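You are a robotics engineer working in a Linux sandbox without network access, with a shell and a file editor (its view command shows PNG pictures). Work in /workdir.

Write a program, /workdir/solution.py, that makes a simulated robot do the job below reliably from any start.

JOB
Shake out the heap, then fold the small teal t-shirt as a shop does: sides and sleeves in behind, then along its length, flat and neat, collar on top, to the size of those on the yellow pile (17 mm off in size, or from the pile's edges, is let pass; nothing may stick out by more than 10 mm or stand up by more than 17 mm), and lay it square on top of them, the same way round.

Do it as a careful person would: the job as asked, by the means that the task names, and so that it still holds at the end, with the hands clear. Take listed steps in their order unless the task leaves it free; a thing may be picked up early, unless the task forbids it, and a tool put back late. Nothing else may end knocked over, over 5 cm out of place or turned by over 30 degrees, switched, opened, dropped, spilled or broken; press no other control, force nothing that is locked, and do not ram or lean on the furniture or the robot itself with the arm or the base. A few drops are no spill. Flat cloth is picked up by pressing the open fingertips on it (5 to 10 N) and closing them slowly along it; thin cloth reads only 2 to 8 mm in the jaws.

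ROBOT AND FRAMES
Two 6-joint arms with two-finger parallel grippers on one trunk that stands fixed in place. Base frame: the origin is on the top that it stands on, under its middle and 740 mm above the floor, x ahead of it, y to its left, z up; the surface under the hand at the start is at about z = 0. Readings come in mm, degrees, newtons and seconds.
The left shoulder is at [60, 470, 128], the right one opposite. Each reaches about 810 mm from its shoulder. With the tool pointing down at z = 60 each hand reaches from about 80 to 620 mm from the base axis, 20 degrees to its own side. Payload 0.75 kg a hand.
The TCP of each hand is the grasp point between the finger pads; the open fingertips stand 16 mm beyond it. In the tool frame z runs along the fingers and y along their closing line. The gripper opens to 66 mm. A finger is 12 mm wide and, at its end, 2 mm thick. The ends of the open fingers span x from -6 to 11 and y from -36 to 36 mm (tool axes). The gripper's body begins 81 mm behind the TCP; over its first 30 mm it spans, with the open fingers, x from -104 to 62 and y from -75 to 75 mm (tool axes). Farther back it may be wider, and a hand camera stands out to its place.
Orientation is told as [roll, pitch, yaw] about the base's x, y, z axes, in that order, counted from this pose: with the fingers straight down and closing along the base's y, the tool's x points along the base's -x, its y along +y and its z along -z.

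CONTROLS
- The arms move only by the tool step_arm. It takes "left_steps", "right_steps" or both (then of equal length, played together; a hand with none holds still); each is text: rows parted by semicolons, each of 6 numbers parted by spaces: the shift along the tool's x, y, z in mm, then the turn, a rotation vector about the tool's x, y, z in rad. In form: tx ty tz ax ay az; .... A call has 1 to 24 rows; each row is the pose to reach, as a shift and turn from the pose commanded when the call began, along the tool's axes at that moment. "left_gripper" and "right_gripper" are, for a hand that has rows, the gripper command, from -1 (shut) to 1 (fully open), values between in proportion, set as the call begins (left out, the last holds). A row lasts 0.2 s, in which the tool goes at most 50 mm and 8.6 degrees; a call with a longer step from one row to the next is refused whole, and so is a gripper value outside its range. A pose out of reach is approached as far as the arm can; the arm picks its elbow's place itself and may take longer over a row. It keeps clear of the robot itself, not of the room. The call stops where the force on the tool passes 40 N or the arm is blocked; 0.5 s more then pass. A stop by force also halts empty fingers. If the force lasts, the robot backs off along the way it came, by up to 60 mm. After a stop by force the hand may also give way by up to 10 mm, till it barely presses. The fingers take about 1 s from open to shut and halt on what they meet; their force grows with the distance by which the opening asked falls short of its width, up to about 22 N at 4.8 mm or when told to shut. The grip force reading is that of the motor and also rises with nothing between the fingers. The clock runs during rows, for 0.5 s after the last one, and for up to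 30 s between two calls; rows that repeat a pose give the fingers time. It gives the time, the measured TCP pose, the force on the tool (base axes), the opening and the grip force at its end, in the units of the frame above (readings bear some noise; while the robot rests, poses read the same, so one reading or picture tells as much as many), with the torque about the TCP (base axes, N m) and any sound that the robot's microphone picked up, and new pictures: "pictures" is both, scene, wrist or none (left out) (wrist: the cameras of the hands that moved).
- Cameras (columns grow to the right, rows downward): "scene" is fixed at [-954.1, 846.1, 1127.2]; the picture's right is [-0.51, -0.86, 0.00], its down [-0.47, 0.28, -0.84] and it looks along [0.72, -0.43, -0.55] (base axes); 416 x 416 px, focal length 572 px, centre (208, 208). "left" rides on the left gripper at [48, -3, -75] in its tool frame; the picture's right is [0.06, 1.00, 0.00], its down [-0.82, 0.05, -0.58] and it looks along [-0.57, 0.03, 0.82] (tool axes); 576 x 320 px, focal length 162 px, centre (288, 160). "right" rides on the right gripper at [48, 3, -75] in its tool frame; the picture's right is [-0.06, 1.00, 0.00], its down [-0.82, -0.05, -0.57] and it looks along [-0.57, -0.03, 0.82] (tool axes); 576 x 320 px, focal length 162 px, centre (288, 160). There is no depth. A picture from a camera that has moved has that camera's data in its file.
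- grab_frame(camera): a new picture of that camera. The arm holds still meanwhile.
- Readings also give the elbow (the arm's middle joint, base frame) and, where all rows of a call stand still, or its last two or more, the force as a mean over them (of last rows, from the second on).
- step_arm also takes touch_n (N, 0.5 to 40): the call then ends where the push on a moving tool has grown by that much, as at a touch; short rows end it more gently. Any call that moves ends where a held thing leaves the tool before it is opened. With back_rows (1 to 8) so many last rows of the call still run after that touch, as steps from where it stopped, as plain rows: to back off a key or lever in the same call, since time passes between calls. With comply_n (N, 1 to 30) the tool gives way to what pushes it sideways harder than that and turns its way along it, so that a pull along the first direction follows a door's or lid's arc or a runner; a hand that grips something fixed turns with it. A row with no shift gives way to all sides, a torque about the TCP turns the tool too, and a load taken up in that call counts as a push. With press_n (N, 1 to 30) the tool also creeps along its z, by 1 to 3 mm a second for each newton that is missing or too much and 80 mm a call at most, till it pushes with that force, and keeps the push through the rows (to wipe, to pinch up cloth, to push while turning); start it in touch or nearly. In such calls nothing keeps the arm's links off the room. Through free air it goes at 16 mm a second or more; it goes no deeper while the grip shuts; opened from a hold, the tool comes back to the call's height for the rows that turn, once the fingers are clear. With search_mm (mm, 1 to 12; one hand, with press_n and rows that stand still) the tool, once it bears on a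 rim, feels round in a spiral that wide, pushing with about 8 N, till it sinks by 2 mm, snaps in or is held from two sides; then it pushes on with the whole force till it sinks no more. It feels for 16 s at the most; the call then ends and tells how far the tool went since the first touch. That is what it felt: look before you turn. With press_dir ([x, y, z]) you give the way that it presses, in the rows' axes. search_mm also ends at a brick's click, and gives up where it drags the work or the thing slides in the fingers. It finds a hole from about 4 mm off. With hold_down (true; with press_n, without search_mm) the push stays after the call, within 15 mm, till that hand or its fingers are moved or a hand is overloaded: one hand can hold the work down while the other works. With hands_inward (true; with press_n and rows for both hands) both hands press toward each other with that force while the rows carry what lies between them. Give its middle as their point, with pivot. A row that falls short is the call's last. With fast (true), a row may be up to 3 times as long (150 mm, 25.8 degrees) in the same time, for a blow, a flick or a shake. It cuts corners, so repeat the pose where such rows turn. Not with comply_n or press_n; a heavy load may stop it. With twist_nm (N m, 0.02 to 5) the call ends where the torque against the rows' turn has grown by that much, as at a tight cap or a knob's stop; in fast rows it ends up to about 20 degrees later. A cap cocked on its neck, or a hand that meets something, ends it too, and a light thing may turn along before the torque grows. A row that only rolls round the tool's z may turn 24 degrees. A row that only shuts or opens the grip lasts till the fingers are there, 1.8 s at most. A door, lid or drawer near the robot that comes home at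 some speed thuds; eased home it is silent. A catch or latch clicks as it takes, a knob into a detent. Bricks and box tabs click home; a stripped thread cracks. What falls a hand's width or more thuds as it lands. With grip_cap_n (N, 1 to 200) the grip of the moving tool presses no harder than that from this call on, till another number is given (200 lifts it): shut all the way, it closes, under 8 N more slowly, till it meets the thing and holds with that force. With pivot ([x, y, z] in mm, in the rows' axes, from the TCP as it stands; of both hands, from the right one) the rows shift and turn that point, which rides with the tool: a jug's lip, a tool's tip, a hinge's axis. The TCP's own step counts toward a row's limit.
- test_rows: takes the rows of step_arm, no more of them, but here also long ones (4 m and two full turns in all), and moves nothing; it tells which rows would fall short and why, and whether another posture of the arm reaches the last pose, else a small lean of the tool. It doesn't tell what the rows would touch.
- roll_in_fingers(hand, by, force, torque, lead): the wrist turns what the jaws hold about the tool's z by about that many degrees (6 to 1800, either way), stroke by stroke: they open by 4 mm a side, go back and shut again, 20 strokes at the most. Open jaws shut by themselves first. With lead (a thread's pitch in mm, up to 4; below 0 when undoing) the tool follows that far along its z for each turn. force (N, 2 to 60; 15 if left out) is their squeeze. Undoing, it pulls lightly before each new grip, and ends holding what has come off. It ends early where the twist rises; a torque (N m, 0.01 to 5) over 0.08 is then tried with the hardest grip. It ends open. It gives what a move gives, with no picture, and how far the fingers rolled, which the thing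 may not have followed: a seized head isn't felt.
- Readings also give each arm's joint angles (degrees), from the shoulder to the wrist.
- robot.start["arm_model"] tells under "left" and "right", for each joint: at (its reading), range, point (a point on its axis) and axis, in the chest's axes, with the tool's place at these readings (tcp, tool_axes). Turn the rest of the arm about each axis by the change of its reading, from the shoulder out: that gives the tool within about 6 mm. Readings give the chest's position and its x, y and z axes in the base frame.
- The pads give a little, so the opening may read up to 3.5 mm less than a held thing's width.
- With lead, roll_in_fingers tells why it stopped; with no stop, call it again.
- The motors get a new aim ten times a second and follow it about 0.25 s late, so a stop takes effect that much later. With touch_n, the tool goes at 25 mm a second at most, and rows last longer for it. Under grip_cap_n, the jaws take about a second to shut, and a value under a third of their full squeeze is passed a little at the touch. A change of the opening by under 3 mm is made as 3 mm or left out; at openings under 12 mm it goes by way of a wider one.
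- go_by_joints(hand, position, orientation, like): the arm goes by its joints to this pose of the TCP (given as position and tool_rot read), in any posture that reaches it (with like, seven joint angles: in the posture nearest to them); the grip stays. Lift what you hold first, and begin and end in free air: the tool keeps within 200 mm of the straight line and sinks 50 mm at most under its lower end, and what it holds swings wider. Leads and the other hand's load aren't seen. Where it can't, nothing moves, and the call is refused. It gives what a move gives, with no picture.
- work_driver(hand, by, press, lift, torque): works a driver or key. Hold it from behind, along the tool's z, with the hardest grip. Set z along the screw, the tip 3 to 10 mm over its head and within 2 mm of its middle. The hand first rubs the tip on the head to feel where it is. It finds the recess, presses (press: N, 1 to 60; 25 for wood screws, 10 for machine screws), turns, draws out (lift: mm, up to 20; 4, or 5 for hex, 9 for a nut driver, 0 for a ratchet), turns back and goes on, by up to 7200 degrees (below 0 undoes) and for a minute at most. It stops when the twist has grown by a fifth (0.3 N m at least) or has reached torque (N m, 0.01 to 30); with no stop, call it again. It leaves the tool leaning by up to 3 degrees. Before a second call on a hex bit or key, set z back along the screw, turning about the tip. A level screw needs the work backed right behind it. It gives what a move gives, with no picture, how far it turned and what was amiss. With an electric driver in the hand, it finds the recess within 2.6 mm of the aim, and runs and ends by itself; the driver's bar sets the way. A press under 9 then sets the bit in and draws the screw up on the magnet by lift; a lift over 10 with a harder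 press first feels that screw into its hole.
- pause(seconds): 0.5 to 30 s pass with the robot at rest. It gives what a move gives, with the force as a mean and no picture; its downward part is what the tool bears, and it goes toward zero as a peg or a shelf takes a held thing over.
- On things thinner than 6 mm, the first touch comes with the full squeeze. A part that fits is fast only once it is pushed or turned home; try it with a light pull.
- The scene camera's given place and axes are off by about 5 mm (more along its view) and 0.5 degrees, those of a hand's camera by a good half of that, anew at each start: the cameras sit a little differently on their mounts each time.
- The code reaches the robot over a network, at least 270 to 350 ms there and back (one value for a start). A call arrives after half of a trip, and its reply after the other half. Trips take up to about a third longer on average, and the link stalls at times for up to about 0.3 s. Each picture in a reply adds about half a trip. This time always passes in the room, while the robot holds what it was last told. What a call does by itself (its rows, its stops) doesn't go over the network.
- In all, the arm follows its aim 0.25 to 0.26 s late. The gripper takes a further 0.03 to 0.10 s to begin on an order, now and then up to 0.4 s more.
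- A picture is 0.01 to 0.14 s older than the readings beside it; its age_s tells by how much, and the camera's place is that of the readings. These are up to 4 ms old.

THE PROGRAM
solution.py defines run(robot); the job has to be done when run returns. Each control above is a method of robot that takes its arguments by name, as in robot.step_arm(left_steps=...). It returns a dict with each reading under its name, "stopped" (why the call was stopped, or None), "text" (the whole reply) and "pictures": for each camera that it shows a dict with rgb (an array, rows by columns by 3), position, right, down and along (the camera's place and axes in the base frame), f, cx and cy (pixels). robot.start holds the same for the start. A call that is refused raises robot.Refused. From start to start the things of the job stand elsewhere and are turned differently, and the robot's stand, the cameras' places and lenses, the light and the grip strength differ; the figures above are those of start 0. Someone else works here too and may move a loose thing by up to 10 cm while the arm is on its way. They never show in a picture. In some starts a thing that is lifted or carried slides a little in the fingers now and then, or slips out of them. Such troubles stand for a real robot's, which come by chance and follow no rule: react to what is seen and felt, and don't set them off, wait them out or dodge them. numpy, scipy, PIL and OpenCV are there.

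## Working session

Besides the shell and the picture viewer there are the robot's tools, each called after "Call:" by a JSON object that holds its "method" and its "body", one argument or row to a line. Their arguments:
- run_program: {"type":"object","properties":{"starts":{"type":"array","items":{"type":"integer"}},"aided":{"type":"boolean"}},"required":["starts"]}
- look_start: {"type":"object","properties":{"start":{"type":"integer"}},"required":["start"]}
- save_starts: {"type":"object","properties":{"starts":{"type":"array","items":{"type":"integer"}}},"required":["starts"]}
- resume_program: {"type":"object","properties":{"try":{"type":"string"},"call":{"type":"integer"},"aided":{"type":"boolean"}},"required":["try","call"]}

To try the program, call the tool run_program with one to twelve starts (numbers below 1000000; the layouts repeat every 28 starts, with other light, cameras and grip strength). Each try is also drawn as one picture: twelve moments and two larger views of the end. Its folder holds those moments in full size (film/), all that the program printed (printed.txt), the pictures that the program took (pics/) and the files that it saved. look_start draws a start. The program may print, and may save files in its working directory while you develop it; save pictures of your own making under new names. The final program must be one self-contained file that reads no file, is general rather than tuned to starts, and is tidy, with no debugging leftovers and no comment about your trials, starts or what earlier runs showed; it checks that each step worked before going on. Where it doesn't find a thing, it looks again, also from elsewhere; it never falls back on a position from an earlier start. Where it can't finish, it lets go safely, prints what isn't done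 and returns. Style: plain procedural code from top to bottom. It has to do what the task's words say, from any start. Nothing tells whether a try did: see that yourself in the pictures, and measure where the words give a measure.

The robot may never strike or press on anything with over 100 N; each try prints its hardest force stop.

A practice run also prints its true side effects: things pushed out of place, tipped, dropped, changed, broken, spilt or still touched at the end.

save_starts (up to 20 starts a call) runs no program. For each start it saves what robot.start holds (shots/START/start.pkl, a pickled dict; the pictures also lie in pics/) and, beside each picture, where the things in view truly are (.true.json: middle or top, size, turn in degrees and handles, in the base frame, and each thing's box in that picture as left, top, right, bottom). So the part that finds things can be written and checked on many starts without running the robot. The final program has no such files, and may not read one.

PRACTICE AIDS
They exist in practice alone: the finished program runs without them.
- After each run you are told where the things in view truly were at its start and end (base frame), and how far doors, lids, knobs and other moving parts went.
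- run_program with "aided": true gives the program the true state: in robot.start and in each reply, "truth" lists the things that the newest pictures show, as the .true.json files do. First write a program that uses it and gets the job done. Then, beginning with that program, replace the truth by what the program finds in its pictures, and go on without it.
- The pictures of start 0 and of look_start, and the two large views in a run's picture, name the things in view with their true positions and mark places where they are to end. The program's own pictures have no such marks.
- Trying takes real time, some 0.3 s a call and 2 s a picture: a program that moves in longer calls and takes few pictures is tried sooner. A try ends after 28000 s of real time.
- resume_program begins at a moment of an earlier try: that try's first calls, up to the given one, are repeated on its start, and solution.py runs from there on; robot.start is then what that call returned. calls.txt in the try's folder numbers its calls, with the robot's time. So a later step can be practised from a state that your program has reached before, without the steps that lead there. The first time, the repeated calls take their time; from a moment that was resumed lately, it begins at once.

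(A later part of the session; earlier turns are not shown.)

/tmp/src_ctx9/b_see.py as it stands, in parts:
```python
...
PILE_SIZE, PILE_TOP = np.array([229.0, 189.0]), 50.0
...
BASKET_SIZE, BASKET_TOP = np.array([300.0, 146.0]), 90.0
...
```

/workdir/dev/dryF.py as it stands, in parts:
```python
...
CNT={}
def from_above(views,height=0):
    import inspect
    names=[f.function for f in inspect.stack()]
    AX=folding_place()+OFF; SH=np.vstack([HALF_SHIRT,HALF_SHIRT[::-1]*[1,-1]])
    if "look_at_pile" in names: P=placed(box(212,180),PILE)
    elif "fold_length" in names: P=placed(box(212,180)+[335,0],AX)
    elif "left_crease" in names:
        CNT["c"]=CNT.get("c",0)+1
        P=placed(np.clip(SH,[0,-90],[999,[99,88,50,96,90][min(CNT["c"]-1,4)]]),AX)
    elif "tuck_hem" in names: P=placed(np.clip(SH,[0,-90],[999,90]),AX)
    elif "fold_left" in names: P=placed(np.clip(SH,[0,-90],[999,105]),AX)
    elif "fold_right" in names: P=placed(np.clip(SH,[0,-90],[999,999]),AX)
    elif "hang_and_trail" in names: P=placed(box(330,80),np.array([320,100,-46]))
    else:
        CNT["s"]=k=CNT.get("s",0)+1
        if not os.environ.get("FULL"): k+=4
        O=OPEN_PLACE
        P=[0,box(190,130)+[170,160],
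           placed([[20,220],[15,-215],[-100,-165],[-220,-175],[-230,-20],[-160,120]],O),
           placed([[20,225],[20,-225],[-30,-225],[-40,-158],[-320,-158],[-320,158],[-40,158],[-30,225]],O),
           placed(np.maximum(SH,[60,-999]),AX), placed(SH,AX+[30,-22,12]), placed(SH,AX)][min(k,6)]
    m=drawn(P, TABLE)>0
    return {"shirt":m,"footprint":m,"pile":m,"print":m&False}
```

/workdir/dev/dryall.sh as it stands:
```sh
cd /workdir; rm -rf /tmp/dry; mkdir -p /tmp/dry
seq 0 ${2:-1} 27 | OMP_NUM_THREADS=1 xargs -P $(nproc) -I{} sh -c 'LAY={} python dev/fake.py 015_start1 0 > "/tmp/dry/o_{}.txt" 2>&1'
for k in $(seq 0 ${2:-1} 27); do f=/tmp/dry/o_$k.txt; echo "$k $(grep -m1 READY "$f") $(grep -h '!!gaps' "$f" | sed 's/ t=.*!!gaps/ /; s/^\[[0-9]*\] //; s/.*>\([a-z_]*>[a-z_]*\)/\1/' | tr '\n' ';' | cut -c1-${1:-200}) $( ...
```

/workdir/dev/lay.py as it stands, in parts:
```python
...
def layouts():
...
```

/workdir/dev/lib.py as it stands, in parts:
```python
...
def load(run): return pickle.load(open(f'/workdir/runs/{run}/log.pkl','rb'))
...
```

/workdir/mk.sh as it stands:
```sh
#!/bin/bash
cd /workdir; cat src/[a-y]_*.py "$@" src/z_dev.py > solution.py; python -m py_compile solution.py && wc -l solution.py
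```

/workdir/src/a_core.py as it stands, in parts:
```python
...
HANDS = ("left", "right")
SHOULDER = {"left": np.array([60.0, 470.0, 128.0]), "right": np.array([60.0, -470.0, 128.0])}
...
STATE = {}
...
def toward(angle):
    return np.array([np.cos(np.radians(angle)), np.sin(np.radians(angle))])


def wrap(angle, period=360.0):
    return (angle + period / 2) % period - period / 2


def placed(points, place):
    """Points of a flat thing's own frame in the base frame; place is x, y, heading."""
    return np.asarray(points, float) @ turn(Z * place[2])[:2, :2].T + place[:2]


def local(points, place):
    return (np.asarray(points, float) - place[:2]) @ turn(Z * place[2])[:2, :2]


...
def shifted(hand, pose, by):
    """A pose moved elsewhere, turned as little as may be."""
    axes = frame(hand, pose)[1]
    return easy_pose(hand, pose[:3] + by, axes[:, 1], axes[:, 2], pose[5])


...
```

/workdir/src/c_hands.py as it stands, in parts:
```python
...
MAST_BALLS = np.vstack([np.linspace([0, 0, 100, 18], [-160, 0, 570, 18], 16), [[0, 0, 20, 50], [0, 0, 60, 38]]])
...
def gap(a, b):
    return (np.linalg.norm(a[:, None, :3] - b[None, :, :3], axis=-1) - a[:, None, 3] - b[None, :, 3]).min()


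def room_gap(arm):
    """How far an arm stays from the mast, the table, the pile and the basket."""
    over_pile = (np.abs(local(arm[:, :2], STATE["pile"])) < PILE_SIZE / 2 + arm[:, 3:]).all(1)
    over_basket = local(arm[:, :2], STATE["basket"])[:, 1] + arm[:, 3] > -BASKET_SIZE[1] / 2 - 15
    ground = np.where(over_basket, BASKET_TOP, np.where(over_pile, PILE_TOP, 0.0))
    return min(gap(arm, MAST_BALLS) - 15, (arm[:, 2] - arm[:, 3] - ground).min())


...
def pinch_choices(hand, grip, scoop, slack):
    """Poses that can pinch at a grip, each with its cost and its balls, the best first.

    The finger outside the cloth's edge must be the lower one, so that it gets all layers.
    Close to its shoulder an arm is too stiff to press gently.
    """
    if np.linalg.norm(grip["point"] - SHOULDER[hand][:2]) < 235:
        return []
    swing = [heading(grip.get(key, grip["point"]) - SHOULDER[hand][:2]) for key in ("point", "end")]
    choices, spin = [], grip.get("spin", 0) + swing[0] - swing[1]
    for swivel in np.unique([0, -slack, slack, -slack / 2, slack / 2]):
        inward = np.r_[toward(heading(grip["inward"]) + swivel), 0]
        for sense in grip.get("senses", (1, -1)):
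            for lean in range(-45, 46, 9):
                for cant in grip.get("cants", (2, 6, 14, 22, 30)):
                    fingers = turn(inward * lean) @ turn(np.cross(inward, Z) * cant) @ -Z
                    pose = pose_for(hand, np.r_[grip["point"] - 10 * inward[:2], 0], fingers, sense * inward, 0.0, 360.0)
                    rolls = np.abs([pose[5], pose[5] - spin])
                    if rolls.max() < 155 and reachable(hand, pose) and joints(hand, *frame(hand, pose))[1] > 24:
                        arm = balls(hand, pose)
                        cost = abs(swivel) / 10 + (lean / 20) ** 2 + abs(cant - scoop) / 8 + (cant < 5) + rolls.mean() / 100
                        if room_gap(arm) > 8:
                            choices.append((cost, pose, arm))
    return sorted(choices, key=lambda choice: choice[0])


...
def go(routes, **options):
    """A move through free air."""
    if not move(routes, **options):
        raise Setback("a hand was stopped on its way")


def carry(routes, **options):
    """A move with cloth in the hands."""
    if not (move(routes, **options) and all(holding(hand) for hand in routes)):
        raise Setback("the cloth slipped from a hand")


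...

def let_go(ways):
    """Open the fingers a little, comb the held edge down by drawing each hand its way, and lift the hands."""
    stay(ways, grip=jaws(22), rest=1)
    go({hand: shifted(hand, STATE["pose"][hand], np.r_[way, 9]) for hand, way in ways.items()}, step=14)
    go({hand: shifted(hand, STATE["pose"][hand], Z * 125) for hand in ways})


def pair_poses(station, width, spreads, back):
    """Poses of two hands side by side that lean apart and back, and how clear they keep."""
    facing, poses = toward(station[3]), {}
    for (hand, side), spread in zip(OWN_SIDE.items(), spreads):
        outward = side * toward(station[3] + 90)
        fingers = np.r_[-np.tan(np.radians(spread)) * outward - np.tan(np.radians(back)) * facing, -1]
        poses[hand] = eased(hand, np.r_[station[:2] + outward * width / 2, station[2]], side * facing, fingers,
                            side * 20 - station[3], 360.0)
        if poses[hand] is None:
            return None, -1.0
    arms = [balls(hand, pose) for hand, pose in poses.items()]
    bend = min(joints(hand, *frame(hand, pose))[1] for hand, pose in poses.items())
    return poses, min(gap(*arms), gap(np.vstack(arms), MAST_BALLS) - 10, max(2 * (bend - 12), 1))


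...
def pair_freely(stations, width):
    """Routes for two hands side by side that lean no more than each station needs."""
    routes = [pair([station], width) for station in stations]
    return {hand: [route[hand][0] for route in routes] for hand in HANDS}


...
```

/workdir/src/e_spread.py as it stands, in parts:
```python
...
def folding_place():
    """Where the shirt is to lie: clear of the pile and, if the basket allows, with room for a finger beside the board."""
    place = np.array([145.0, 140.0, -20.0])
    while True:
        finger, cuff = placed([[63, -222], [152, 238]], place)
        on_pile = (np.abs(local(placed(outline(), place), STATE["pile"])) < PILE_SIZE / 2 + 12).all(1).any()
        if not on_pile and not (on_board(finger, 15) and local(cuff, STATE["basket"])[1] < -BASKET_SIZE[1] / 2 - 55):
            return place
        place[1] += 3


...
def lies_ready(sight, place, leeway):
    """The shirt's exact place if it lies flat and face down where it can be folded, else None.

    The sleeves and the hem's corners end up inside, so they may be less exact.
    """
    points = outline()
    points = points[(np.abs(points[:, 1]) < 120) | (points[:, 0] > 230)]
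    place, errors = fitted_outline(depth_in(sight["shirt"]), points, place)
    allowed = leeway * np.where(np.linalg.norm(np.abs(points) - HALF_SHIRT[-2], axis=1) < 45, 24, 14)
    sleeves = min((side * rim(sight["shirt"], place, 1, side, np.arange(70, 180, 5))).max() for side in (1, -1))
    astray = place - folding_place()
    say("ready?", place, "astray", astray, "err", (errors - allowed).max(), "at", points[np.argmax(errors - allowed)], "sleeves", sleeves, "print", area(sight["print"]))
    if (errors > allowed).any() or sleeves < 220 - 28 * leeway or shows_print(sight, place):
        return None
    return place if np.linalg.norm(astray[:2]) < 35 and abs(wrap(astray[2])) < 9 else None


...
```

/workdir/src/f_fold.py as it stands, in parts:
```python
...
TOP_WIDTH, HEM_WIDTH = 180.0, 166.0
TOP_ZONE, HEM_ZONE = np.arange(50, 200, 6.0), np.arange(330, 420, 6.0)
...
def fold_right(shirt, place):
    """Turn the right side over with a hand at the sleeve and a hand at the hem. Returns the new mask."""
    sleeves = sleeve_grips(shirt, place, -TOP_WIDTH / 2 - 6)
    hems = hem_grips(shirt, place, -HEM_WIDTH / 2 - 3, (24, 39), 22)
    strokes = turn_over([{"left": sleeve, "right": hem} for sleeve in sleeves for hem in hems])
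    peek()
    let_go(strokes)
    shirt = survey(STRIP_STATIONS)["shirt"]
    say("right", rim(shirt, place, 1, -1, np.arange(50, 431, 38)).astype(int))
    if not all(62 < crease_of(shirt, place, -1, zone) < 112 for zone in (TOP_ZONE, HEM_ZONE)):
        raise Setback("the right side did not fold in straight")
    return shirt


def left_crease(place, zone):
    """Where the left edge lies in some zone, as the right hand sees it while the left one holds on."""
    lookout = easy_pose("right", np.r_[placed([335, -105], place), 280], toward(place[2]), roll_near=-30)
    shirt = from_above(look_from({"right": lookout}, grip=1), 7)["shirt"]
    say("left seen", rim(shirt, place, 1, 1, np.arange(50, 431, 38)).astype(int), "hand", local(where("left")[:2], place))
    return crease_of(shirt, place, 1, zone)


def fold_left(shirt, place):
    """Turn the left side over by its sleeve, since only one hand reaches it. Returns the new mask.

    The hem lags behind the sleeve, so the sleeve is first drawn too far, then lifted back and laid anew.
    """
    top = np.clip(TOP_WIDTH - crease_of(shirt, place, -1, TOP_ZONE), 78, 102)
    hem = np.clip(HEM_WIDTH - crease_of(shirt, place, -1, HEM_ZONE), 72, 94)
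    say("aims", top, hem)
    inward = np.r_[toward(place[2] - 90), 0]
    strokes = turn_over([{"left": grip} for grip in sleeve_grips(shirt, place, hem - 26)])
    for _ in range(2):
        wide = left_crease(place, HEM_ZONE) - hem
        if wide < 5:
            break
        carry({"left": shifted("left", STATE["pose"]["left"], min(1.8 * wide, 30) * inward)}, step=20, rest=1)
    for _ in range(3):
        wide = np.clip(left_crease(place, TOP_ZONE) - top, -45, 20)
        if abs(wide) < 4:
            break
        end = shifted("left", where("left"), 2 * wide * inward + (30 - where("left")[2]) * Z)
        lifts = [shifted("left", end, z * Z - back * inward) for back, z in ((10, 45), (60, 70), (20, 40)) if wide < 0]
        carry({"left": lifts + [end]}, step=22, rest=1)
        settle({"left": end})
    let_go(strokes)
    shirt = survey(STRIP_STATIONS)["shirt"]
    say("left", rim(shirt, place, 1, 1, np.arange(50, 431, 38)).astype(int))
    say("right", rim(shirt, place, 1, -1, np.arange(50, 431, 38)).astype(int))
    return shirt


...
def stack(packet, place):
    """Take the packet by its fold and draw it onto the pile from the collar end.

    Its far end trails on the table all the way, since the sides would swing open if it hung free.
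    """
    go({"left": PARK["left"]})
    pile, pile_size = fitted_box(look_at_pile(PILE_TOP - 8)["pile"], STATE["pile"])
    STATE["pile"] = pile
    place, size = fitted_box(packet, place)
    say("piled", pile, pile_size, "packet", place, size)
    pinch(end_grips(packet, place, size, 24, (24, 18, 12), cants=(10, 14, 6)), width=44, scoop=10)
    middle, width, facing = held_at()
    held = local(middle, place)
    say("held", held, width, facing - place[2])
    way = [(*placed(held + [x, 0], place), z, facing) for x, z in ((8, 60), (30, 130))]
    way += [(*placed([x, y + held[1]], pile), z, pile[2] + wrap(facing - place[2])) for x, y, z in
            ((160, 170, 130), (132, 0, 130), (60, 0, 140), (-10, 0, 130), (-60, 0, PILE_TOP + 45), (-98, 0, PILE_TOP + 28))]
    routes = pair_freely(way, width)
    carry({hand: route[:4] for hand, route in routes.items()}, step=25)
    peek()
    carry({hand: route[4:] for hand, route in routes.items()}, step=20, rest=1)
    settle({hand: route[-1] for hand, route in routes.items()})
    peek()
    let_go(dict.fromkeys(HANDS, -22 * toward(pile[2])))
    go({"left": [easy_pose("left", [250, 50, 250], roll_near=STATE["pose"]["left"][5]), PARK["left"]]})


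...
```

```bash
cd /workdir; python - <<'EOF'
def sub(path, old, new, count=1):
    s=open(path).read()
    assert s.count(old)>=1, (path, old[:60])
    open(path,'w').write(s.replace(old,new,count))
f='src/f_fold.py'
sub(f,'-HEM_WIDTH / 2 - 3, (24, 39), 22)','-HEM_WIDTH / 2 + 1, (24, 39), 22)')
sub(f,'HEM_ZONE), 72, 94)','HEM_ZONE), 80, 96)')
sub(f,'''hem - 26)])
    for _ in range(2):
        wide = left_crease(place, HEM_ZONE) - hem
        if wide < 5:
            break
        carry(''','''hem - 26)])
    wide = left_crease(place, HEM_ZONE) - hem
    if wide > 5:
        carry(''')
sub(f,'min(1.8 * wide, 30)','min(1.8 * wide, 32)')
sub('dev/dryF.py','[99,88,50,96,90][min(CNT["c"]-1,4)]','[99,55,96,90][min(CNT["c"]-1,3)]')
EOF
./mk.sh dev/dryF.py; bash dev/dryall.sh 160 1
```

```text
1531 solution.py
0 READY [144.1, 155.4, -20.0]   
1 READY [143.9, 158.6, -20.0] stack>let_go  7 16 54 ;stack>let_go  10 36 129 ; {'arms': (array([301., -66., 148.]), 14)};{'arms': (array([  15., -296.,   94.]), 14)};{'arms': (array([  15., -295.,   92.]), 14)}; 
2 READY [143.9, 140.6, -20.0] stack>let_go  22 7 72 ; {'arms': (array([ 210., -306.,  149.]), 15)}; 
3 READY [144.1, 155.4, -20.0]   
4 READY [144.1, 143.4, -20.0]  {'arms': (array([ 322., -247.,  149.]), 14)}; 
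5 READY [143.9, 158.6, -20.0] pinch>nip  528 -6 324 ;  
6 READY [143.9, 170.6, -20.0]  {'arms': (array([376., -64., 149.]), 15)}; 
7 READY [143.9, 146.6, -20.0]   
8 READY [143.9, 140.6, -20.0]   
9 READY [143.9, 140.6, -20.0]   
10 READY [143.9, 140.6, -20.0]   
11 READY [144.1, 143.4, -20.0] pinch>nip  489 -10 324 ;pinch>nip  485 -10 324 ;  
12 READY [144.1, 167.4, -20.0]  {'arms': (array([ 375., -133.,  149.]), 13)}; 
13 READY [143.9, 176.6, -20.0]   
14 READY [143.9, 182.6, -20.0] stack>let_go  13 10 64 ;stack>let_go  5 46 143 ; {'arms': (array([  43., -252.,  102.]), 13)};{'arms': (array([  43., -249.,  227.]), 5)}; 
15 READY [144.1, 155.4, -20.0] pinch>nip  95 -2 43 ;pinch>nip  521 -6 324 ;pinch>nip  518 -6 324 ;retried>stack  13 6 47 ;stack>settle  12 6 45 ;stack>peek  12 6 45 ;stack>let_go  12 6 45 ;st {'arms': (array([ -16., -272.,   94.]), 13)};{'arms': (array([ -16., -272.,   92.]), 13)};{'arms': (array([ -16., -272.,   92.]), 12)}; 
16 READY [143.9, 140.6, -20.0] stack>let_go  9 38 140 ; {'arms': (array([   2., -298.,  225.]), 9)}; 
17 READY [143.9, 140.6, -20.0]   
18 READY [143.9, 158.6, -20.0]   
19 READY [144.1, 143.4, -20.0]   
20 READY [144.1, 197.4, -20.0] stack>let_go  22 10 72 ; {'arms': (array([  76., -238.,  228.]), 11)}; 
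21 READY [143.9, 140.6, -20.0] pinch>nip  502 -6 324 ;pinch>nip  499 -6 324 ;stack>let_go  23 8 78 ; {'arms': (array([  91., -293.,  128.]), 15)}; 
22 READY [144.1, 161.4, -20.0] stack>let_go  28 -0 79 ; {'left mast': (array([  61., -111.,   98.]), 15)}; 
23 READY [144.1, 161.4, -20.0]  {'arms': (array([ 360., -110.,  149.]), 14)}; 
24 READY [144.1, 179.4, -20.0] stack>let_go  7 -4 54 ; {'arms': (array([254., -59., 148.]), 15)};{'arms': (array([  -5., -313.,  101.]), 7), 'left mast': (array([ -46., -177.,   98.;{'arms': (array([  -7., -309.,  225.]), 10)}; 
25 READY [144.1, 149.4, -20.0]   
26 READY [144.1, 149.4, -20.0]  {'arms': (array([  61., -301.,  102.]), 14)};{'arms': (array([  61., -297.,  226.]), 14)}; 
27 READY [143.9, 164.6, -20.0] stack>let_go  4 58 171 ; {'arms': (array([328., -57., 148.]), 15)};{'arms': (array([  46., -286.,  225.]), 4)}; 
```

```bash
cd /workdir; python - <<'EOF'
def sub(path, old, new, count=1):
    s=open(path).read()
    assert s.count(old)>=1, (path, old[:60])
    open(path,'w').write(s.replace(old,new,count))
c='src/c_hands.py'
sub(c,'np.r_[grip["point"] - 10 * inward[:2], 0]','np.r_[grip["point"] - 22 * inward[:2], 0]')
sub(c,'''def let_go(ways):
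    """Open the fingers a little, comb the held edge down by drawing each hand its way, and lift the hands."""''','''def let_go(ways, away=None):
    """Open the fingers a little, comb the held edge down by drawing each hand its way, and take the hands up or away."""''')
sub(c,'''    go({hand: shifted(hand, STATE["pose"][hand], Z * 125) for hand in ways})''','''    go(away or {hand: shifted(hand, STATE["pose"][hand], Z * 125) for hand in ways})''')
f='src/f_fold.py'
sub(f,'''    let_go(dict.fromkeys(HANDS, -22 * toward(pile[2])))
''','''    away = [(*placed([x, 0], pile), PILE_TOP + z, pile[2]) for x, z in ((-100, 80), (-20, 150))]
    let_go(dict.fromkeys(HANDS, -18 * toward(pile[2])), pair_freely(away, width + 15))
''')
EOF
./mk.sh dev/dryF.py; sed -i 's/seq 0 \${2:-1} 27/seq ${3:-0} ${2:-1} 27/g' dev/dryall.sh; cat > dev/drysome.sh <<'EOF'
cd /workdir; rm -rf /tmp/dry; mkdir -p /tmp/dry
echo $@ | tr ' ' '\n' | OMP_NUM_THREADS=1 xargs -P 2 -I{} sh -c 'LAY={} python dev/fake.py 015_start1 0 > "/tmp/dry/o_{}.txt" 2>&1'
for k in $@; do f=/tmp/dry/o_$k.txt; echo "$k $(grep -m1 READY "$f") $(grep -h '!!gaps' "$f" | sed 's/ t=.*!!gaps/ /; s/^\[[0-9]*\] //; s/.*>\([a-z_]*>[a-z_]*\)/\1/' | tr '\n' ';' | cut -c1-200) $(grep -h '^   !!' "$f" | cut -c7-90 | head -3 | tr '\n' ';') $(grep -h 'Error\|UNFIN\|SETBACK' "$f" | head -1)"; done
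EOF
bash dev/drysome.sh 11 14 15 22 24 27; echo; OFF=[30,12,8] bash dev/drysome.sh 11 15 20 17;  OFF=[-25,-20,-8] bash dev/drysome.sh 11 15 20 17; OFF=[25,-20,8] bash dev/drysome.sh 20 17
```

```text
1532 solution.py
11 READY [144.1, 143.4, -20.0] pinch>nip  470 -17 324 ;  
14 READY [143.9, 182.6, -20.0]   
15 READY [144.1, 155.4, -20.0] pinch>nip  94 -2 43 ;retried>stack  13 6 47 ;stack>settle  13 6 45 ;stack>peek  13 6 45 ;stack>let_go  13 6 45 ;stack>let_go  9 3 55 ; {'arms': (array([ -16., -272.,   94.]), 13)};{'arms': (array([ -16., -272.,   92.]), 13)};{'arms': (array([ -16., -272.,   92.]), 13)}; 
22 READY [144.1, 161.4, -20.0] stack>let_go  28 3 79 ; {'left mast': (array([  64., -112.,   98.]), 18)}; 
24 READY [144.1, 179.4, -20.0] stack>let_go  7 -0 53 ; {'arms': (array([269., -51., 148.]), 12)};{'arms': (array([  -1., -312.,  101.]), 7), 'left mast': (array([ -42., -176.,   98.;{'arms': (array([   7., -313.,  123.]), 14)}; 
27 READY [143.9, 164.6, -20.0]  {'arms': (array([329., -57., 148.]), 15)}; 

11 READY [173.7, 154.9, -11.9] retried>fold_length  93 -22 58 ;fold_length>settle  92 -25 56 ;fold_length>peek  92 -25 56 ;fold_length>let_go  92 -25 56 ;fold_length>let_go  103 -22 62 ; {'arms': (array([383., -75., 148.]), 15)};{'arms': (array([  75., -282.,  183.]), 14)}; 
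15 READY [173.7, 166.9, -11.9] pinch>nip  467 -34 324 ;pinch>nip  479 -64 324 ;retried>stack  8 8 48 ;stack>settle  9 7 46 ;stack>peek  9 7 46 ;stack>let_go  9 7 46 ;stack>let_go  9 4 55 ; {'arms': (array([ -17., -270.,   95.]), 8)};{'arms': (array([ -16., -270.,   92.]), 9)};{'arms': (array([ -16., -270.,   92.]), 9)}; 
20 READY [173.7, 208.9, -11.9] fold_right>turn_over  195 53 2 ;turn_over>settle  195 51 -0 ;fold_right>peek  195 51 -0 ;fold_right>let_go  195 51 -0 ;dry>put_down  195 51 -0 ;dry>put_down  368 234 -0 ;dry>put_down  368 234 -0 ; {'right table': (array([562.,  94.,  30.]), 2)};{'right table': (array([562.,  94.,  28.]), 0)};{'right table': (array([562.,  94.,  28.]), 0)}; UNFINISHED a place lies out of the right hand's reach Traceback (most recent call last):
17 READY [173.6, 152.5, -12.0]   
11 READY [119.0, 123.4, -28.0]  {'arms': (array([  76., -282.,  183.]), 15)}; 
15 READY [119.0, 135.4, -28.0] retried>stack  10 7 48 ;stack>settle  9 7 46 ;stack>peek  9 7 46 ;stack>let_go  9 7 46 ;stack>let_go  9 4 55 ; {'arms': (array([ -16., -271.,   94.]), 10)};{'arms': (array([ -16., -271.,   92.]), 9)};{'arms': (array([ -16., -271.,   92.]), 9)}; 
20 READY [119.0, 177.4, -28.0]   SETBACK the hands cannot get at the cloth
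17 READY [118.9, 120.7, -28.0]   
20 READY [168.9, 177.1, -12.0] pinch>nip  573 4 274 ;  
17 READY [168.9, 120.6, -12.1]   
```

```bash
cd /workdir; python - <<'EOF'
def sub(path, old, new, count=1):
    s=open(path).read()
    assert s.count(old)>=1, (path, old[:60])
    open(path,'w').write(s.replace(old,new,count))
c='src/c_hands.py'
sub(c,'gap(np.vstack(arms), MAST_BALLS) - 10, max','room_gap(np.vstack(arms)) + 5, max')
e='src/e_spread.py'
sub(e,'        place[1] += 3\n','        place += [0, 3, -0.15]\n')
sub(e,'''    return place if np.linalg.norm(astray[:2]) < 35 and abs(wrap(astray[2])) < 9 else None''',
'''    in_reach = np.linalg.norm(placed([413, -20], place) - SHOULDER["right"][:2]) < 705
    return place if in_reach and np.linalg.norm(astray[:2]) < 35 and abs(wrap(astray[2])) < 9 else None''')
EOF
./mk.sh dev/dryF.py; OFF=[-25,-20,-8] bash dev/drysome.sh 20 14; grep -B4 -m1 SETBACK /tmp/dry/o_20.txt | cut -c1-200;  OFF=[30,12,8] bash dev/drysome.sh 11 15; FULL=1 bash dev/drysome.sh 15 20 11 24
```

```text
1533 solution.py
20 READY [119.6, 180.3, -30.9]   SETBACK the hands cannot get at the cloth
14 READY [118.7, 162.5, -30.1]  {'arms': (array([118.,  77.,  20.]), 14)}; 
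shoulders [119.4, 180.0, -31.1] 0.5
hem [488.0, -48.0, 328.0] 1.0 0.7 1.3
ready? [120.1, 179.4, -30.9] astray [-24.9, -20.6, -7.9] err -14.3 at [31.3, -113.3] sleeves 242.7 print 0.0
READY [119.6, 180.3, -30.9]
SETBACK the hands cannot get at the cloth
11  pinch>nip  543 -23 324 ;pinch>nip  551 -53 324 ;pinch>nip  548 -16 324 ;  UNFINISHED the hands cannot carry the shirt there together Traceback (most recent call last):
15    UNFINISHED the shirt would not lie flat Traceback (most recent call last):
15 READY [143.8, 154.6, -20.6] retried>stack  10 6 48 ;stack>peek  10 6 48 ;stack>let_go  10 6 48 ;stack>let_go  7 3 58 ; {'arms': (array([ -17., -271.,   94.]), 10)};{'arms': (array([ -17., -271.,   94.]), 10)};{'arms': (array([ -17., -271.,   94.]), 10)}; 
20 READY [144.2, 200.8, -23.1]   
11    UNFINISHED the hands cannot carry the shirt there together Traceback (most recent call last):
24 READY [143.9, 178.9, -21.8] stack>let_go  6 1 53 ; {'arms': (array([252., -60., 148.]), 12)};{'arms': (array([  -2., -311.,  101.]), 6), 'left mast': (array([ -42., -176.,   98.;{'arms': (array([   6., -312.,  123.]), 13)}; 
```

```bash
cd /workdir; python -c "
import numpy as np
np.set_printoptions(suppress=True,linewidth=200)
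for i,a in enumerate(np.load('dev/layouts.npy')): print(i,a.round().astype(int).tolist(),end=' | ')
"; echo; grep -B6 -m1 UNFIN /tmp/dry/o_11.txt | cut -c1-200; grep -h "basket" shots/11/pics/*.true.json | head -c 1500; python - <<'EOF'
import json,glob
for f in glob.glob('/workdir/shots/11/pics/*.true.json'):
    for t in json.load(open(f))['things']:
        if 'basket' in t['name']: print(t)
EOF
```

```text
0 [182, -217, -1, 416, 529, 2] | 1 [96, -220, 6, 345, 474, -3] | 2 [94, -222, -19, 337, 509, 6] | 3 [196, -219, -5, 337, 538, -3] | 4 [178, -231, -7, 327, 503, 7] | 5 [167, -219, -10, 344, 456, 0] | 6 [172, -220, -20, 405, 506, 15] | 7 [147, -228, 5, 349, 539, -1] | 8 [150, -247, -20, 325, 495, -1] | 9 [126, -246, -10, 550, 520, 0] | 10 [128, -241, -6, 363, 459, 14] | 11 [150, -230, -14, 340, 458, -22] | 12 [187, -225, -17, 328, 516, -10] | 13 [181, -199, -5, 380, 491, 1] | 14 [159, -189, -2, 360, 511, -7] | 15 [78, -212, -4, 322, 439, 2] | 16 [112, -233, 3, 331, 469, 10] | 17 [135, -251, -9, 362, 511, -9] | 18 [172, -228, -16, 416, 521, -14] | 19 [199, -242, -12, 403, 508, -17] | 20 [192, -173, 0, 362, 499, 9] | 21 [136, -236, -9, 325, 437, -11] | 22 [156, -219, -15, 398, 514, -5] | 23 [151, -226, -22, 385, 542, -6] | 24 [83, -219, 16, 321, 522, 3] | 25 [175, -222, 3, 390, 495, 18] | 26 [164, -221, 7, 351, 492, -4] | 27 [148, -209, 7, 355, 542, 1] | 
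[19] spread>lay_better>open_out>pinch_end>pinch>nip t=41.4 real=3 r:[436, -17, 5, 9, 5, 5] F[0, 0, 0] o48.0 g0 
[20] spread>lay_better>open_out>pinch_end>pinch>nip t=42.8 real=3 r:[433, -14, 5, 9, 5, 5] F[0, 0, 0] o48.0 g0 
[21] spread>lay_better>open_out>pinch_end>pinch>nip t=45.0 real=3 r:[416, 2, 4, 9, 5, 5] F[0, 0, 0] o3.0 g0 
[22] spread>lay_better>open_out>lay_between>shake t=48.2 real=3 l:[299, 301, 473, 24, 0, 52] F[-1, 0, 0] o3.0 g0 r:[300, -101, 473, 45, 0, -25] F[0, 0, 0] o3.0 g0 
[23] spread>lay_better>open_out>lay_between>shake t=51.8 real=3 l:[299, 301, 473, 24, 0, 52] F[-1, 0, 0] o3.0 g0 r:[300, -101, 473, 45, 0, -25] F[0, 0, 0] o3.0 g0 
[24] do_job>spread>lay_better>open_out>lay_between t=54.0 real=3 l:[239, 323, 373, 0, 0, 61] F[-1, 0, 0] o3.0 g0 r:[170, -72, 373, 15, 0, -5] F[0, 0, 0] o3.0 g0 
UNFINISHED the hands cannot carry the shirt there together Traceback (most recent call last):
{"time_s": 0.0, "things": [{"name": "small teal t-shirt", "centre": [170.0, 132.0, 37.0], "corners": [[68.0, 68.0, 10.0], [250.0, 101.0, 9.0], [262.0, 203.0, 14.0], [65.0, 144.0, 9.0]], "top_z": 123.0, "own_corners": [[163.0, 199.0, 1.0], [172.0, 141.0, 2.0], [63.0, 98.0, 1.0], [244.0, 187.0, 1.0]], "lies_open": 0.18, "neck": [147.0, 89.0, 7.0], "box": [76, 0, 215, 70]}, {"name": "washing basket", "centre": [340.0, 458.0, 45.0], "size": [300.0, 146.0, 90.0], "yaw": 158.0, "tilt": 0, "foot_top_z": [0.0, 90.0], "box": [277, 16, 414, 177]}, {"name": "folded yellow t-shirt", "centre": [152.0, -234.0, 39.0], "size": [189.0, 229.0, 21.0], "yaw": -103.0, "tilt": 0, "foot_top_z": [29.0, 50.0], "box": [0, 15, 28, 68]}, {"name": "folded yellow t-shirt", "centre": [150.0, -233.0, 18.0], "size": [189.0, 229.0, 21.0], "yaw": -105.0, "tilt": 0, "foot_top_z": [6.0, 30.0], "box": [0, 0,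 41, 65]}, {"name": "right ironing board", "centre": [150.0, -230.0, 4.0], "size": [240.0, 280.0, 8.0], "yaw": -104.0, "tilt": 0, "foot_top_z": [0.0, 8.0], "box": [0, 0, 76, 88]}]}
{"time_s": 0.0, "things": [{"name": "small teal t-shirt", "centre": [170.0, 132.0, 37.0], "corners": [[68.0, 68.0, 10.0], [250.0, 101.0, 9.0], [262.0, 203.0, 14.0], [65.0, 144.0, 9.0]], "top_z": 123.0, "own_corners": [[163.0, 199.0, 1.0], [172.0, 141.0, 2.0], [63.0, 98.0, 1.0], [244.0, 187.0, 1.0]], "lies_open": 0.18, "neck": [147.0, 89.0, 7.0], "box": [558, 0, 576, 26]}, {"name": "washing basket", "centre": [340.0, 458.0, 45.0], "s{'name': 'washing basket', 'centre': [340.0, 458.0, 45.0], 'size': [300.0, 146.0, 90.0], 'yaw': 158.0, 'tilt': 0, 'foot_top_z': [0.0, 90.0], 'box': [0, 281, 60, 416]}
{'name': 'washing basket', 'centre': [340.0, 458.0, 45.0], 'size': [300.0, 146.0, 90.0], 'yaw': 158.0, 'tilt': 0, 'foot_top_z': [0.0, 90.0]}
{'name': 'washing basket', 'centre': [340.0, 458.0, 45.0], 'size': [300.0, 146.0, 90.0], 'yaw': 158.0, 'tilt': 0, 'foot_top_z': [0.0, 90.0], 'box': [277, 16, 414, 177]}
```

```bash
cd /workdir; python - <<'EOF'
def sub(path, old, new, count=1):
    s=open(path).read()
    assert s.count(old)>=1, (path, old[:60])
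    open(path,'w').write(s.replace(old,new,count))
c='src/c_hands.py'
sub(c,'room_gap(np.vstack(arms)) + 5, max(2 * (bend - 12), 1))','gap(np.vstack(arms), MAST_BALLS) - 10,\n                      max(min(2 * (bend - 12), room_gap(np.vstack(arms)) + 10), 1))')
sub(c,'''local(arm[:, :2], STATE["basket"])[:, 1] + arm[:, 3] > -BASKET_SIZE[1] / 2 - 15''','''(np.abs(local(arm[:, :2], STATE["basket"])) < BASKET_SIZE / 2 + [35, 15] + arm[:, 3:]).all(1)''')
sub('src/e_spread.py','[0, 3, -0.15]','[0, 3, -0.1]')
EOF
./mk.sh dev/dryF.py; FULL=1 bash dev/drysome.sh 11 21;  OFF=[20,12,8] bash dev/drysome.sh 11 15; ./mk.sh
```

```text
1534 solution.py
11 READY [144.1, 143.4, -20.1] pinch>nip  470 -17 324 ; {'arms': (array([  75., -283.,  183.]), 15)}; 
21 READY [143.9, 140.6, -20.0] stack>let_go  24 9 80 ;  
11    UNFINISHED the shirt would not lie flat Traceback (most recent call last):
15    UNFINISHED the shirt would not lie flat Traceback (most recent call last):
1502 solution.py
```

```bash
cd /workdir; tail -5 solution.py | head -3; grep -c dryF solution.py
```

```text
    for hand in HANDS:
        resync(hand)
        tcp, axes = STATE["command"][hand]
0
```

Call:
{"method": "run_program", "body": {
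  "starts": [136,137,138,139,140,141,142,143,144,145,146,147],
  "aided": true
}}

```text
start 136: the program ran to its end; ended at 652 s after 259 calls; force stops 0; side effects: none; picture: runs/032_start136/film.png
truly, at the start (base frame, mm): small teal t-shirt middle [120.0, 182.0, 37.0], its own corners (two of the hem, then the upper outer ends) [[113.0, 249.0, 1.0], [122.0, 191.0, 2.0], [13.0, 148.0, 1.0], [194.0, 237.0, 1.0]], the middle of its top edge [97.0, 139.0, 7.0], 18% lying open; washing basket middle [321.0, 522.0, 45.0], turned -177.0 degrees
truly, at the end (base frame, mm): small teal t-shirt middle [336.0, 94.0, 5.0], its own corners (two of the hem, then the upper outer ends) [[593.0, 155.0, 14.0], [495.0, -126.0, 14.0], [163.0, -22.0, 28.0], [312.0, 348.0, 19.0]], the middle of its top edge [144.0, 154.0, 5.0], 91% lying open; washing basket middle [321.0, 522.0, 45.0], turned -177.0 degrees

start 137: the program ran to its end; ended at 662 s after 276 calls; force stops 0; side effects: none; picture: runs/032_start137/film.png
truly, at the start (base frame, mm): small teal t-shirt middle [220.0, 182.0, 37.0], its own corners (two of the hem, then the upper outer ends) [[213.0, 249.0, 1.0], [222.0, 191.0, 2.0], [113.0, 148.0, 1.0], [294.0, 237.0, 1.0]], the middle of its top edge [197.0, 139.0, 7.0], 18% lying open; washing basket middle [390.0, 495.0, 45.0], turned -162.0 degrees; folded yellow t-shirt middle [178.0, -225.0, 39.0], turned -86.0 degrees; folded yellow t-shirt middle [179.0, -220.0, 18.0], turned -89.0 degrees; right ironing board middle [175.0, -222.0, 4.0], turned -87.0 degrees
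truly, at the end (base frame, mm): small teal t-shirt middle [486.0, 62.0, 15.0], its own corners (two of the hem, then the upper outer ends) [[496.0, -131.0, 8.0], [344.0, -119.0, 7.0], [404.0, 32.0, 8.0], [430.0, 194.0, 8.0]], the middle of its top edge [551.0, 241.0, 24.0], 36% lying open; washing basket middle [390.0, 495.0, 45.0], turned -162.0 degrees; folded yellow t-shirt middle [178.0, -225.0, 39.0], turned -86.0 degrees; folded yellow t-shirt middle [179.0, -220.0, 18.0], turned -89.0 degrees

start 138: the program ran to its end; ended at 671 s after 281 calls; force stops 0; side effects: child shirt is still touched; picture: runs/032_start138/film.png
truly, at the start (base frame, mm): small teal t-shirt middle [220.0, 182.0, 37.0], its own corners (two of the hem, then the upper outer ends) [[213.0, 249.0, 1.0], [222.0, 191.0, 2.0], [113.0, 148.0, 1.0], [294.0, 237.0, 1.0]], the middle of its top edge [197.0, 139.0, 7.0], 18% lying open; washing basket middle [351.0, 492.0, 45.0], turned 176.0 degrees; folded yellow t-shirt middle [167.0, -223.0, 39.0], turned -82.0 degrees; folded yellow t-shirt middle [167.0, -215.0, 18.0], turned -85.0 degrees; right ironing board middle [164.0, -221.0, 4.0], turned -83.0 degrees
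truly, at the end (base frame, mm): small teal t-shirt middle [264.0, 128.0, 40.0], its own corners (two of the hem, then the upper outer ends) [[284.0, 153.0, 9.0], [204.0, 244.0, 146.0], [245.0, 232.0, 1.0], [388.0, -87.0, 9.0]], the middle of its top edge [272.0, 89.0, 2.0], 27% lying open; folded yellow t-shirt middle [167.0, -223.0, 39.0], turned -82.0 degrees; folded yellow t-shirt middle [167.0, -215.0, 18.0], turned -85.0 degrees; right ironing board middle [164.0, -221.0, 4.0], turned -83.0 degrees; washing basket middle [351.0, 492.0, 45.0], turned 176.0 degrees

start 139: the program ran to its end; ended at 652 s after 268 calls; force stops 0; side effects: child shirt is still touched; picture: runs/032_start139/film.png
truly, at the start (base frame, mm): small teal t-shirt middle [190.0, 198.0, 37.0], its own corners (two of the hem, then the upper outer ends) [[197.0, 131.0, 1.0], [188.0, 189.0, 2.0], [297.0, 232.0, 1.0], [116.0, 143.0, 1.0]], the middle of its top edge [213.0, 241.0, 7.0], 18% lying open; washing basket middle [355.0, 542.0, 45.0], turned -179.0 degrees; folded yellow t-shirt middle [151.0, -212.0, 39.0], turned -81.0 degrees; folded yellow t-shirt middle [151.0, -203.0, 18.0], turned -84.0 degrees; right ironing board middle [148.0, -209.0, 4.0], turned -83.0 degrees
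truly, at the end (base frame, mm): small teal t-shirt middle [365.0, 125.0, 6.0], its own corners (two of the hem, then the upper outer ends) [[618.0, 170.0, 15.0], [550.0, 3.0, 21.0], [278.0, 158.0, 24.0], [325.0, 359.0, 4.0]], the middle of its top edge [168.0, 156.0, 2.0], 74% lying open; folded yellow t-shirt middle [151.0, -203.0, 18.0], turned -84.0 degrees; right ironing board middle [148.0, -209.0, 4.0], turned -83.0 degrees; folded yellow t-shirt middle [151.0, -212.0, 39.0], turned -81.0 degrees; washing basket middle [355.0, 542.0, 45.0], turned -179.0 degrees

start 140: the program ran to its end; ended at 661 s after 276 calls; force stops 0; side effects: none; picture: runs/032_start140/film.png
truly, at the start (base frame, mm): small teal t-shirt middle [190.0, 198.0, 37.0], its own corners (two of the hem, then the upper outer ends) [[197.0, 131.0, 1.0], [188.0, 189.0, 2.0], [297.0, 232.0, 1.0], [116.0, 143.0, 1.0]], the middle of its top edge [213.0, 241.0, 7.0], 18% lying open; washing basket middle [416.0, 529.0, 45.0], turned -178.0 degrees; folded yellow t-shirt middle [185.0, -220.0, 39.0], turned -89.0 degrees; folded yellow t-shirt middle [183.0, -217.0, 18.0], turned -92.0 degrees; right ironing board middle [182.0, -217.0, 4.0], turned -91.0 degrees
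truly, at the end (base frame, mm): small teal t-shirt middle [349.0, 60.0, 5.0], its own corners (two of the hem, then the upper outer ends) [[591.0, 135.0, 21.0], [499.0, -145.0, 18.0], [217.0, -91.0, 14.0], [312.0, 312.0, 12.0]], the middle of its top edge [153.0, 110.0, 4.0], 90% lying open; washing basket middle [416.0, 529.0, 45.0], turned -178.0 degrees; folded yellow t-shirt middle [185.0, -220.0, 39.0], turned -89.0 degrees; folded yellow t-shirt middle [183.0, -217.0, 18.0], turned -92.0 degrees

start 141: the program ran to its end; ended at 399 s after 164 calls; force stops 0; side effects: none; picture: runs/032_start141/film.png
truly, at the start (base frame, mm): small teal t-shirt middle [140.0, 148.0, 37.0], its own corners (two of the hem, then the upper outer ends) [[147.0, 81.0, 1.0], [138.0, 139.0, 2.0], [247.0, 182.0, 1.0], [66.0, 93.0, 1.0]], the middle of its top edge [163.0, 191.0, 7.0], 18% lying open; washing basket middle [345.0, 474.0, 45.0], turned 177.0 degrees; folded yellow t-shirt middle [99.0, -222.0, 39.0], turned -83.0 degrees; folded yellow t-shirt middle [99.0, -215.0, 18.0], turned -86.0 degrees; right ironing board middle [96.0, -220.0, 4.0], turned -84.0 degrees
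truly, at the end (base frame, mm): small teal t-shirt middle [63.0, -243.0, 60.0], its own corners (two of the hem, then the upper outer ends) [[171.0, -144.0, 56.0], [163.0, -261.0, 59.0], [28.0, -279.0, 65.0], [40.0, -219.0, 68.0]], the middle of its top edge [180.0, -233.0, 56.0], 30% lying open; washing basket middle [345.0, 474.0, 45.0], turned 177.0 degrees; folded yellow t-shirt middle [99.0, -222.0, 39.0], turned -83.0 degrees; folded yellow t-shirt middle [99.0, -215.0, 18.0], turned -86.0 degrees; right ironing board middle [96.0, -220.0, 4.0], turned -84.0 degrees

start 142: the program ran to its end; ended at 655 s after 279 calls; force stops 1, the hardest at 40 N; side effects: child shirt is still touched; picture: runs/032_start142/film.png
truly, at the start (base frame, mm): small teal t-shirt middle [170.0, 182.0, 37.0], its own corners (two of the hem, then the upper outer ends) [[163.0, 249.0, 1.0], [172.0, 191.0, 2.0], [63.0, 148.0, 1.0], [244.0, 237.0, 1.0]], the middle of its top edge [147.0, 139.0, 7.0], 18% lying open; washing basket middle [337.0, 509.0, 45.0], turned -174.0 degrees; folded yellow t-shirt middle [96.0, -226.0, 39.0], turned -107.0 degrees; folded yellow t-shirt middle [94.0, -221.0, 18.0], turned -110.0 degrees; right ironing board middle [94.0, -222.0, 4.0], turned -109.0 degrees
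truly, at the end (base frame, mm): small teal t-shirt middle [455.0, 23.0, 19.0], its own corners (two of the hem, then the upper outer ends) [[492.0, 0.0, 25.0], [544.0, -17.0, 13.0], [451.0, -17.0, 17.0], [497.0, 73.0, 22.0]], the middle of its top edge [495.0, -17.0, 46.0], 27% lying open; folded yellow t-shirt middle [96.0, -226.0, 39.0], turned -107.0 degrees; right ironing board middle [94.0, -222.0, 4.0], turned -109.0 degrees; folded yellow t-shirt middle [94.0, -221.0, 18.0], turned -110.0 degrees

start 143: the program ran to its end; ended at 645 s after 266 calls; force stops 0; side effects: child shirt is still touched; picture: runs/032_start143/film.png
truly, at the start (base frame, mm): small teal t-shirt middle [220.0, 182.0, 37.0], its own corners (two of the hem, then the upper outer ends) [[213.0, 249.0, 1.0], [222.0, 191.0, 2.0], [113.0, 148.0, 1.0], [294.0, 237.0, 1.0]], the middle of its top edge [197.0, 139.0, 7.0], 18% lying open; washing basket middle [337.0, 538.0, 45.0], turned 177.0 degrees; folded yellow t-shirt middle [199.0, -222.0, 39.0], turned -94.0 degrees; folded yellow t-shirt middle [197.0, -223.0, 18.0], turned -96.0 degrees; right ironing board middle [196.0, -219.0, 4.0], turned -95.0 degrees
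truly, at the end (base frame, mm): small teal t-shirt middle [304.0, 114.0, 32.0], its own corners (two of the hem, then the upper outer ends) [[175.0, 255.0, 156.0], [300.0, 150.0, 2.0], [487.0, 31.0, 11.0], [370.0, 120.0, 14.0]], the middle of its top edge [344.0, -46.0, 2.0], 37% lying open; folded yellow t-shirt middle [229.0, -184.0, 39.0], turned -96.0 degrees; folded yellow t-shirt middle [227.0, -186.0, 18.0], turned -99.0 degrees; right ironing board middle [227.0, -181.0, 4.0], turned -98.0 degrees; washing basket middle [337.0, 538.0, 45.0], turned 177.0 degrees

start 144: the program ran to its end; ended at 658 s after 264 calls; force stops 0; side effects: none; picture: runs/032_start144/film.png
truly, at the start (base frame, mm): small teal t-shirt middle [220.0, 182.0, 37.0], its own corners (two of the hem, then the upper outer ends) [[213.0, 249.0, 1.0], [222.0, 191.0, 2.0], [113.0, 148.0, 1.0], [294.0, 237.0, 1.0]], the middle of its top edge [197.0, 139.0, 7.0], 18% lying open; washing basket middle [327.0, 503.0, 45.0], turned -173.0 degrees; folded yellow t-shirt middle [180.0, -235.0, 39.0], turned -95.0 degrees; folded yellow t-shirt middle [179.0, -236.0, 18.0], turned -98.0 degrees; right ironing board middle [178.0, -231.0, 4.0], turned -97.0 degrees
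truly, at the end (base frame, mm): small teal t-shirt middle [417.0, 63.0, 11.0], its own corners (two of the hem, then the upper outer ends) [[565.0, 204.0, 2.0], [493.0, 84.0, 1.0], [500.0, -148.0, 7.0], [235.0, 198.0, 6.0]], the middle of its top edge [305.0, -42.0, 8.0], 58% lying open; washing basket middle [327.0, 503.0, 45.0], turned -173.0 degrees; folded yellow t-shirt middle [180.0, -235.0, 39.0], turned -95.0 degrees

start 145: the program ran to its end; ended at 644 s after 262 calls; force stops 0; side effects: child shirt is still touched; picture: runs/032_start145/film.png
truly, at the start (base frame, mm): small teal t-shirt middle [190.0, 148.0, 37.0], its own corners (two of the hem, then the upper outer ends) [[197.0, 81.0, 1.0], [188.0, 139.0, 2.0], [297.0, 182.0, 1.0], [116.0, 93.0, 1.0]], the middle of its top edge [213.0, 191.0, 7.0], 18% lying open; washing basket middle [344.0, 456.0, 45.0], turned 180.0 degrees; folded yellow t-shirt middle [169.0, -223.0, 39.0], turned -99.0 degrees; folded yellow t-shirt middle [168.0, -225.0, 18.0], turned -101.0 degrees; right ironing board middle [167.0, -219.0, 4.0], turned -100.0 degrees
truly, at the end (base frame, mm): small teal t-shirt middle [297.0, 107.0, 35.0], its own corners (two of the hem, then the upper outer ends) [[327.0, -76.0, 2.0], [271.0, 127.0, 2.0], [161.0, 272.0, 179.0], [487.0, 54.0, 4.0]], the middle of its top edge [256.0, 141.0, 15.0], 37% lying open; washing basket middle [344.0, 456.0, 45.0], turned 180.0 degrees; folded yellow t-shirt middle [169.0, -224.0, 39.0], turned -99.0 degrees; folded yellow t-shirt middle [168.0, -226.0, 18.0], turned -102.0 degrees; right ironing board middle [167.0, -220.0, 4.0], turned -100.0 degrees

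start 146: the program ran to its end; ended at 650 s after 279 calls; force stops 0; side effects: none; picture: runs/032_start146/film.png
truly, at the start (base frame, mm): small teal t-shirt middle [220.0, 182.0, 37.0], its own corners (two of the hem, then the upper outer ends) [[213.0, 249.0, 1.0], [222.0, 191.0, 2.0], [113.0, 148.0, 1.0], [294.0, 237.0, 1.0]], the middle of its top edge [197.0, 139.0, 7.0], 18% lying open; washing basket middle [405.0, 506.0, 45.0], turned -165.0 degrees; folded yellow t-shirt middle [173.0, -224.0, 39.0], turned -109.0 degrees; folded yellow t-shirt middle [172.0, -218.0, 18.0], turned -111.0 degrees; right ironing board middle [172.0, -220.0, 4.0], turned -110.0 degrees
truly, at the end (base frame, mm): small teal t-shirt middle [440.0, 102.0, 12.0], its own corners (two of the hem, then the upper outer ends) [[378.0, 161.0, 2.0], [598.0, 247.0, 2.0], [291.0, 260.0, 1.0], [505.0, -153.0, 10.0]], the middle of its top edge [333.0, -1.0, 2.0], 56% lying open; washing basket middle [405.0, 506.0, 45.0], turned -165.0 degrees; folded yellow t-shirt middle [187.0, -225.0, 39.0], turned -111.0 degrees; folded yellow t-shirt middle [185.0, -217.0, 18.0], turned -114.0 degrees; right ironing board middle [185.0, -221.0, 4.0], turned -113.0 degrees

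start 147: the program ran to its end; ended at 492 s after 202 calls; force stops 0; side effects: none; picture: runs/032_start147/film.png
truly, at the start (base frame, mm): small teal t-shirt middle [220.0, 182.0, 37.0], its own corners (two of the hem, then the upper outer ends) [[213.0, 249.0, 1.0], [222.0, 191.0, 2.0], [113.0, 148.0, 1.0], [294.0, 237.0, 1.0]], the middle of its top edge [197.0, 139.0, 7.0], 18% lying open; folded yellow t-shirt middle [151.0, -231.0, 39.0], turned -84.0 degrees; folded yellow t-shirt middle [151.0, -225.0, 18.0], turned -87.0 degrees; washing basket middle [349.0, 539.0, 45.0], turned 179.0 degrees; right ironing board middle [147.0, -228.0, 4.0], turned -85.0 degrees
truly, at the end (base frame, mm): small teal t-shirt middle [126.0, -237.0, 63.0], its own corners (two of the hem, then the upper outer ends) [[149.0, -241.0, 55.0], [213.0, -223.0, 66.0], [158.0, -291.0, 64.0], [153.0, -176.0, 73.0]], the middle of its top edge [240.0, -262.0, 55.0], 30% lying open; folded yellow t-shirt middle [143.0, -232.0, 39.0], turned -84.0 degrees; folded yellow t-shirt middle [148.0, -225.0, 18.0], turned -87.0 degrees; right ironing board middle [147.0, -228.0, 4.0], turned -85.0 degrees
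```

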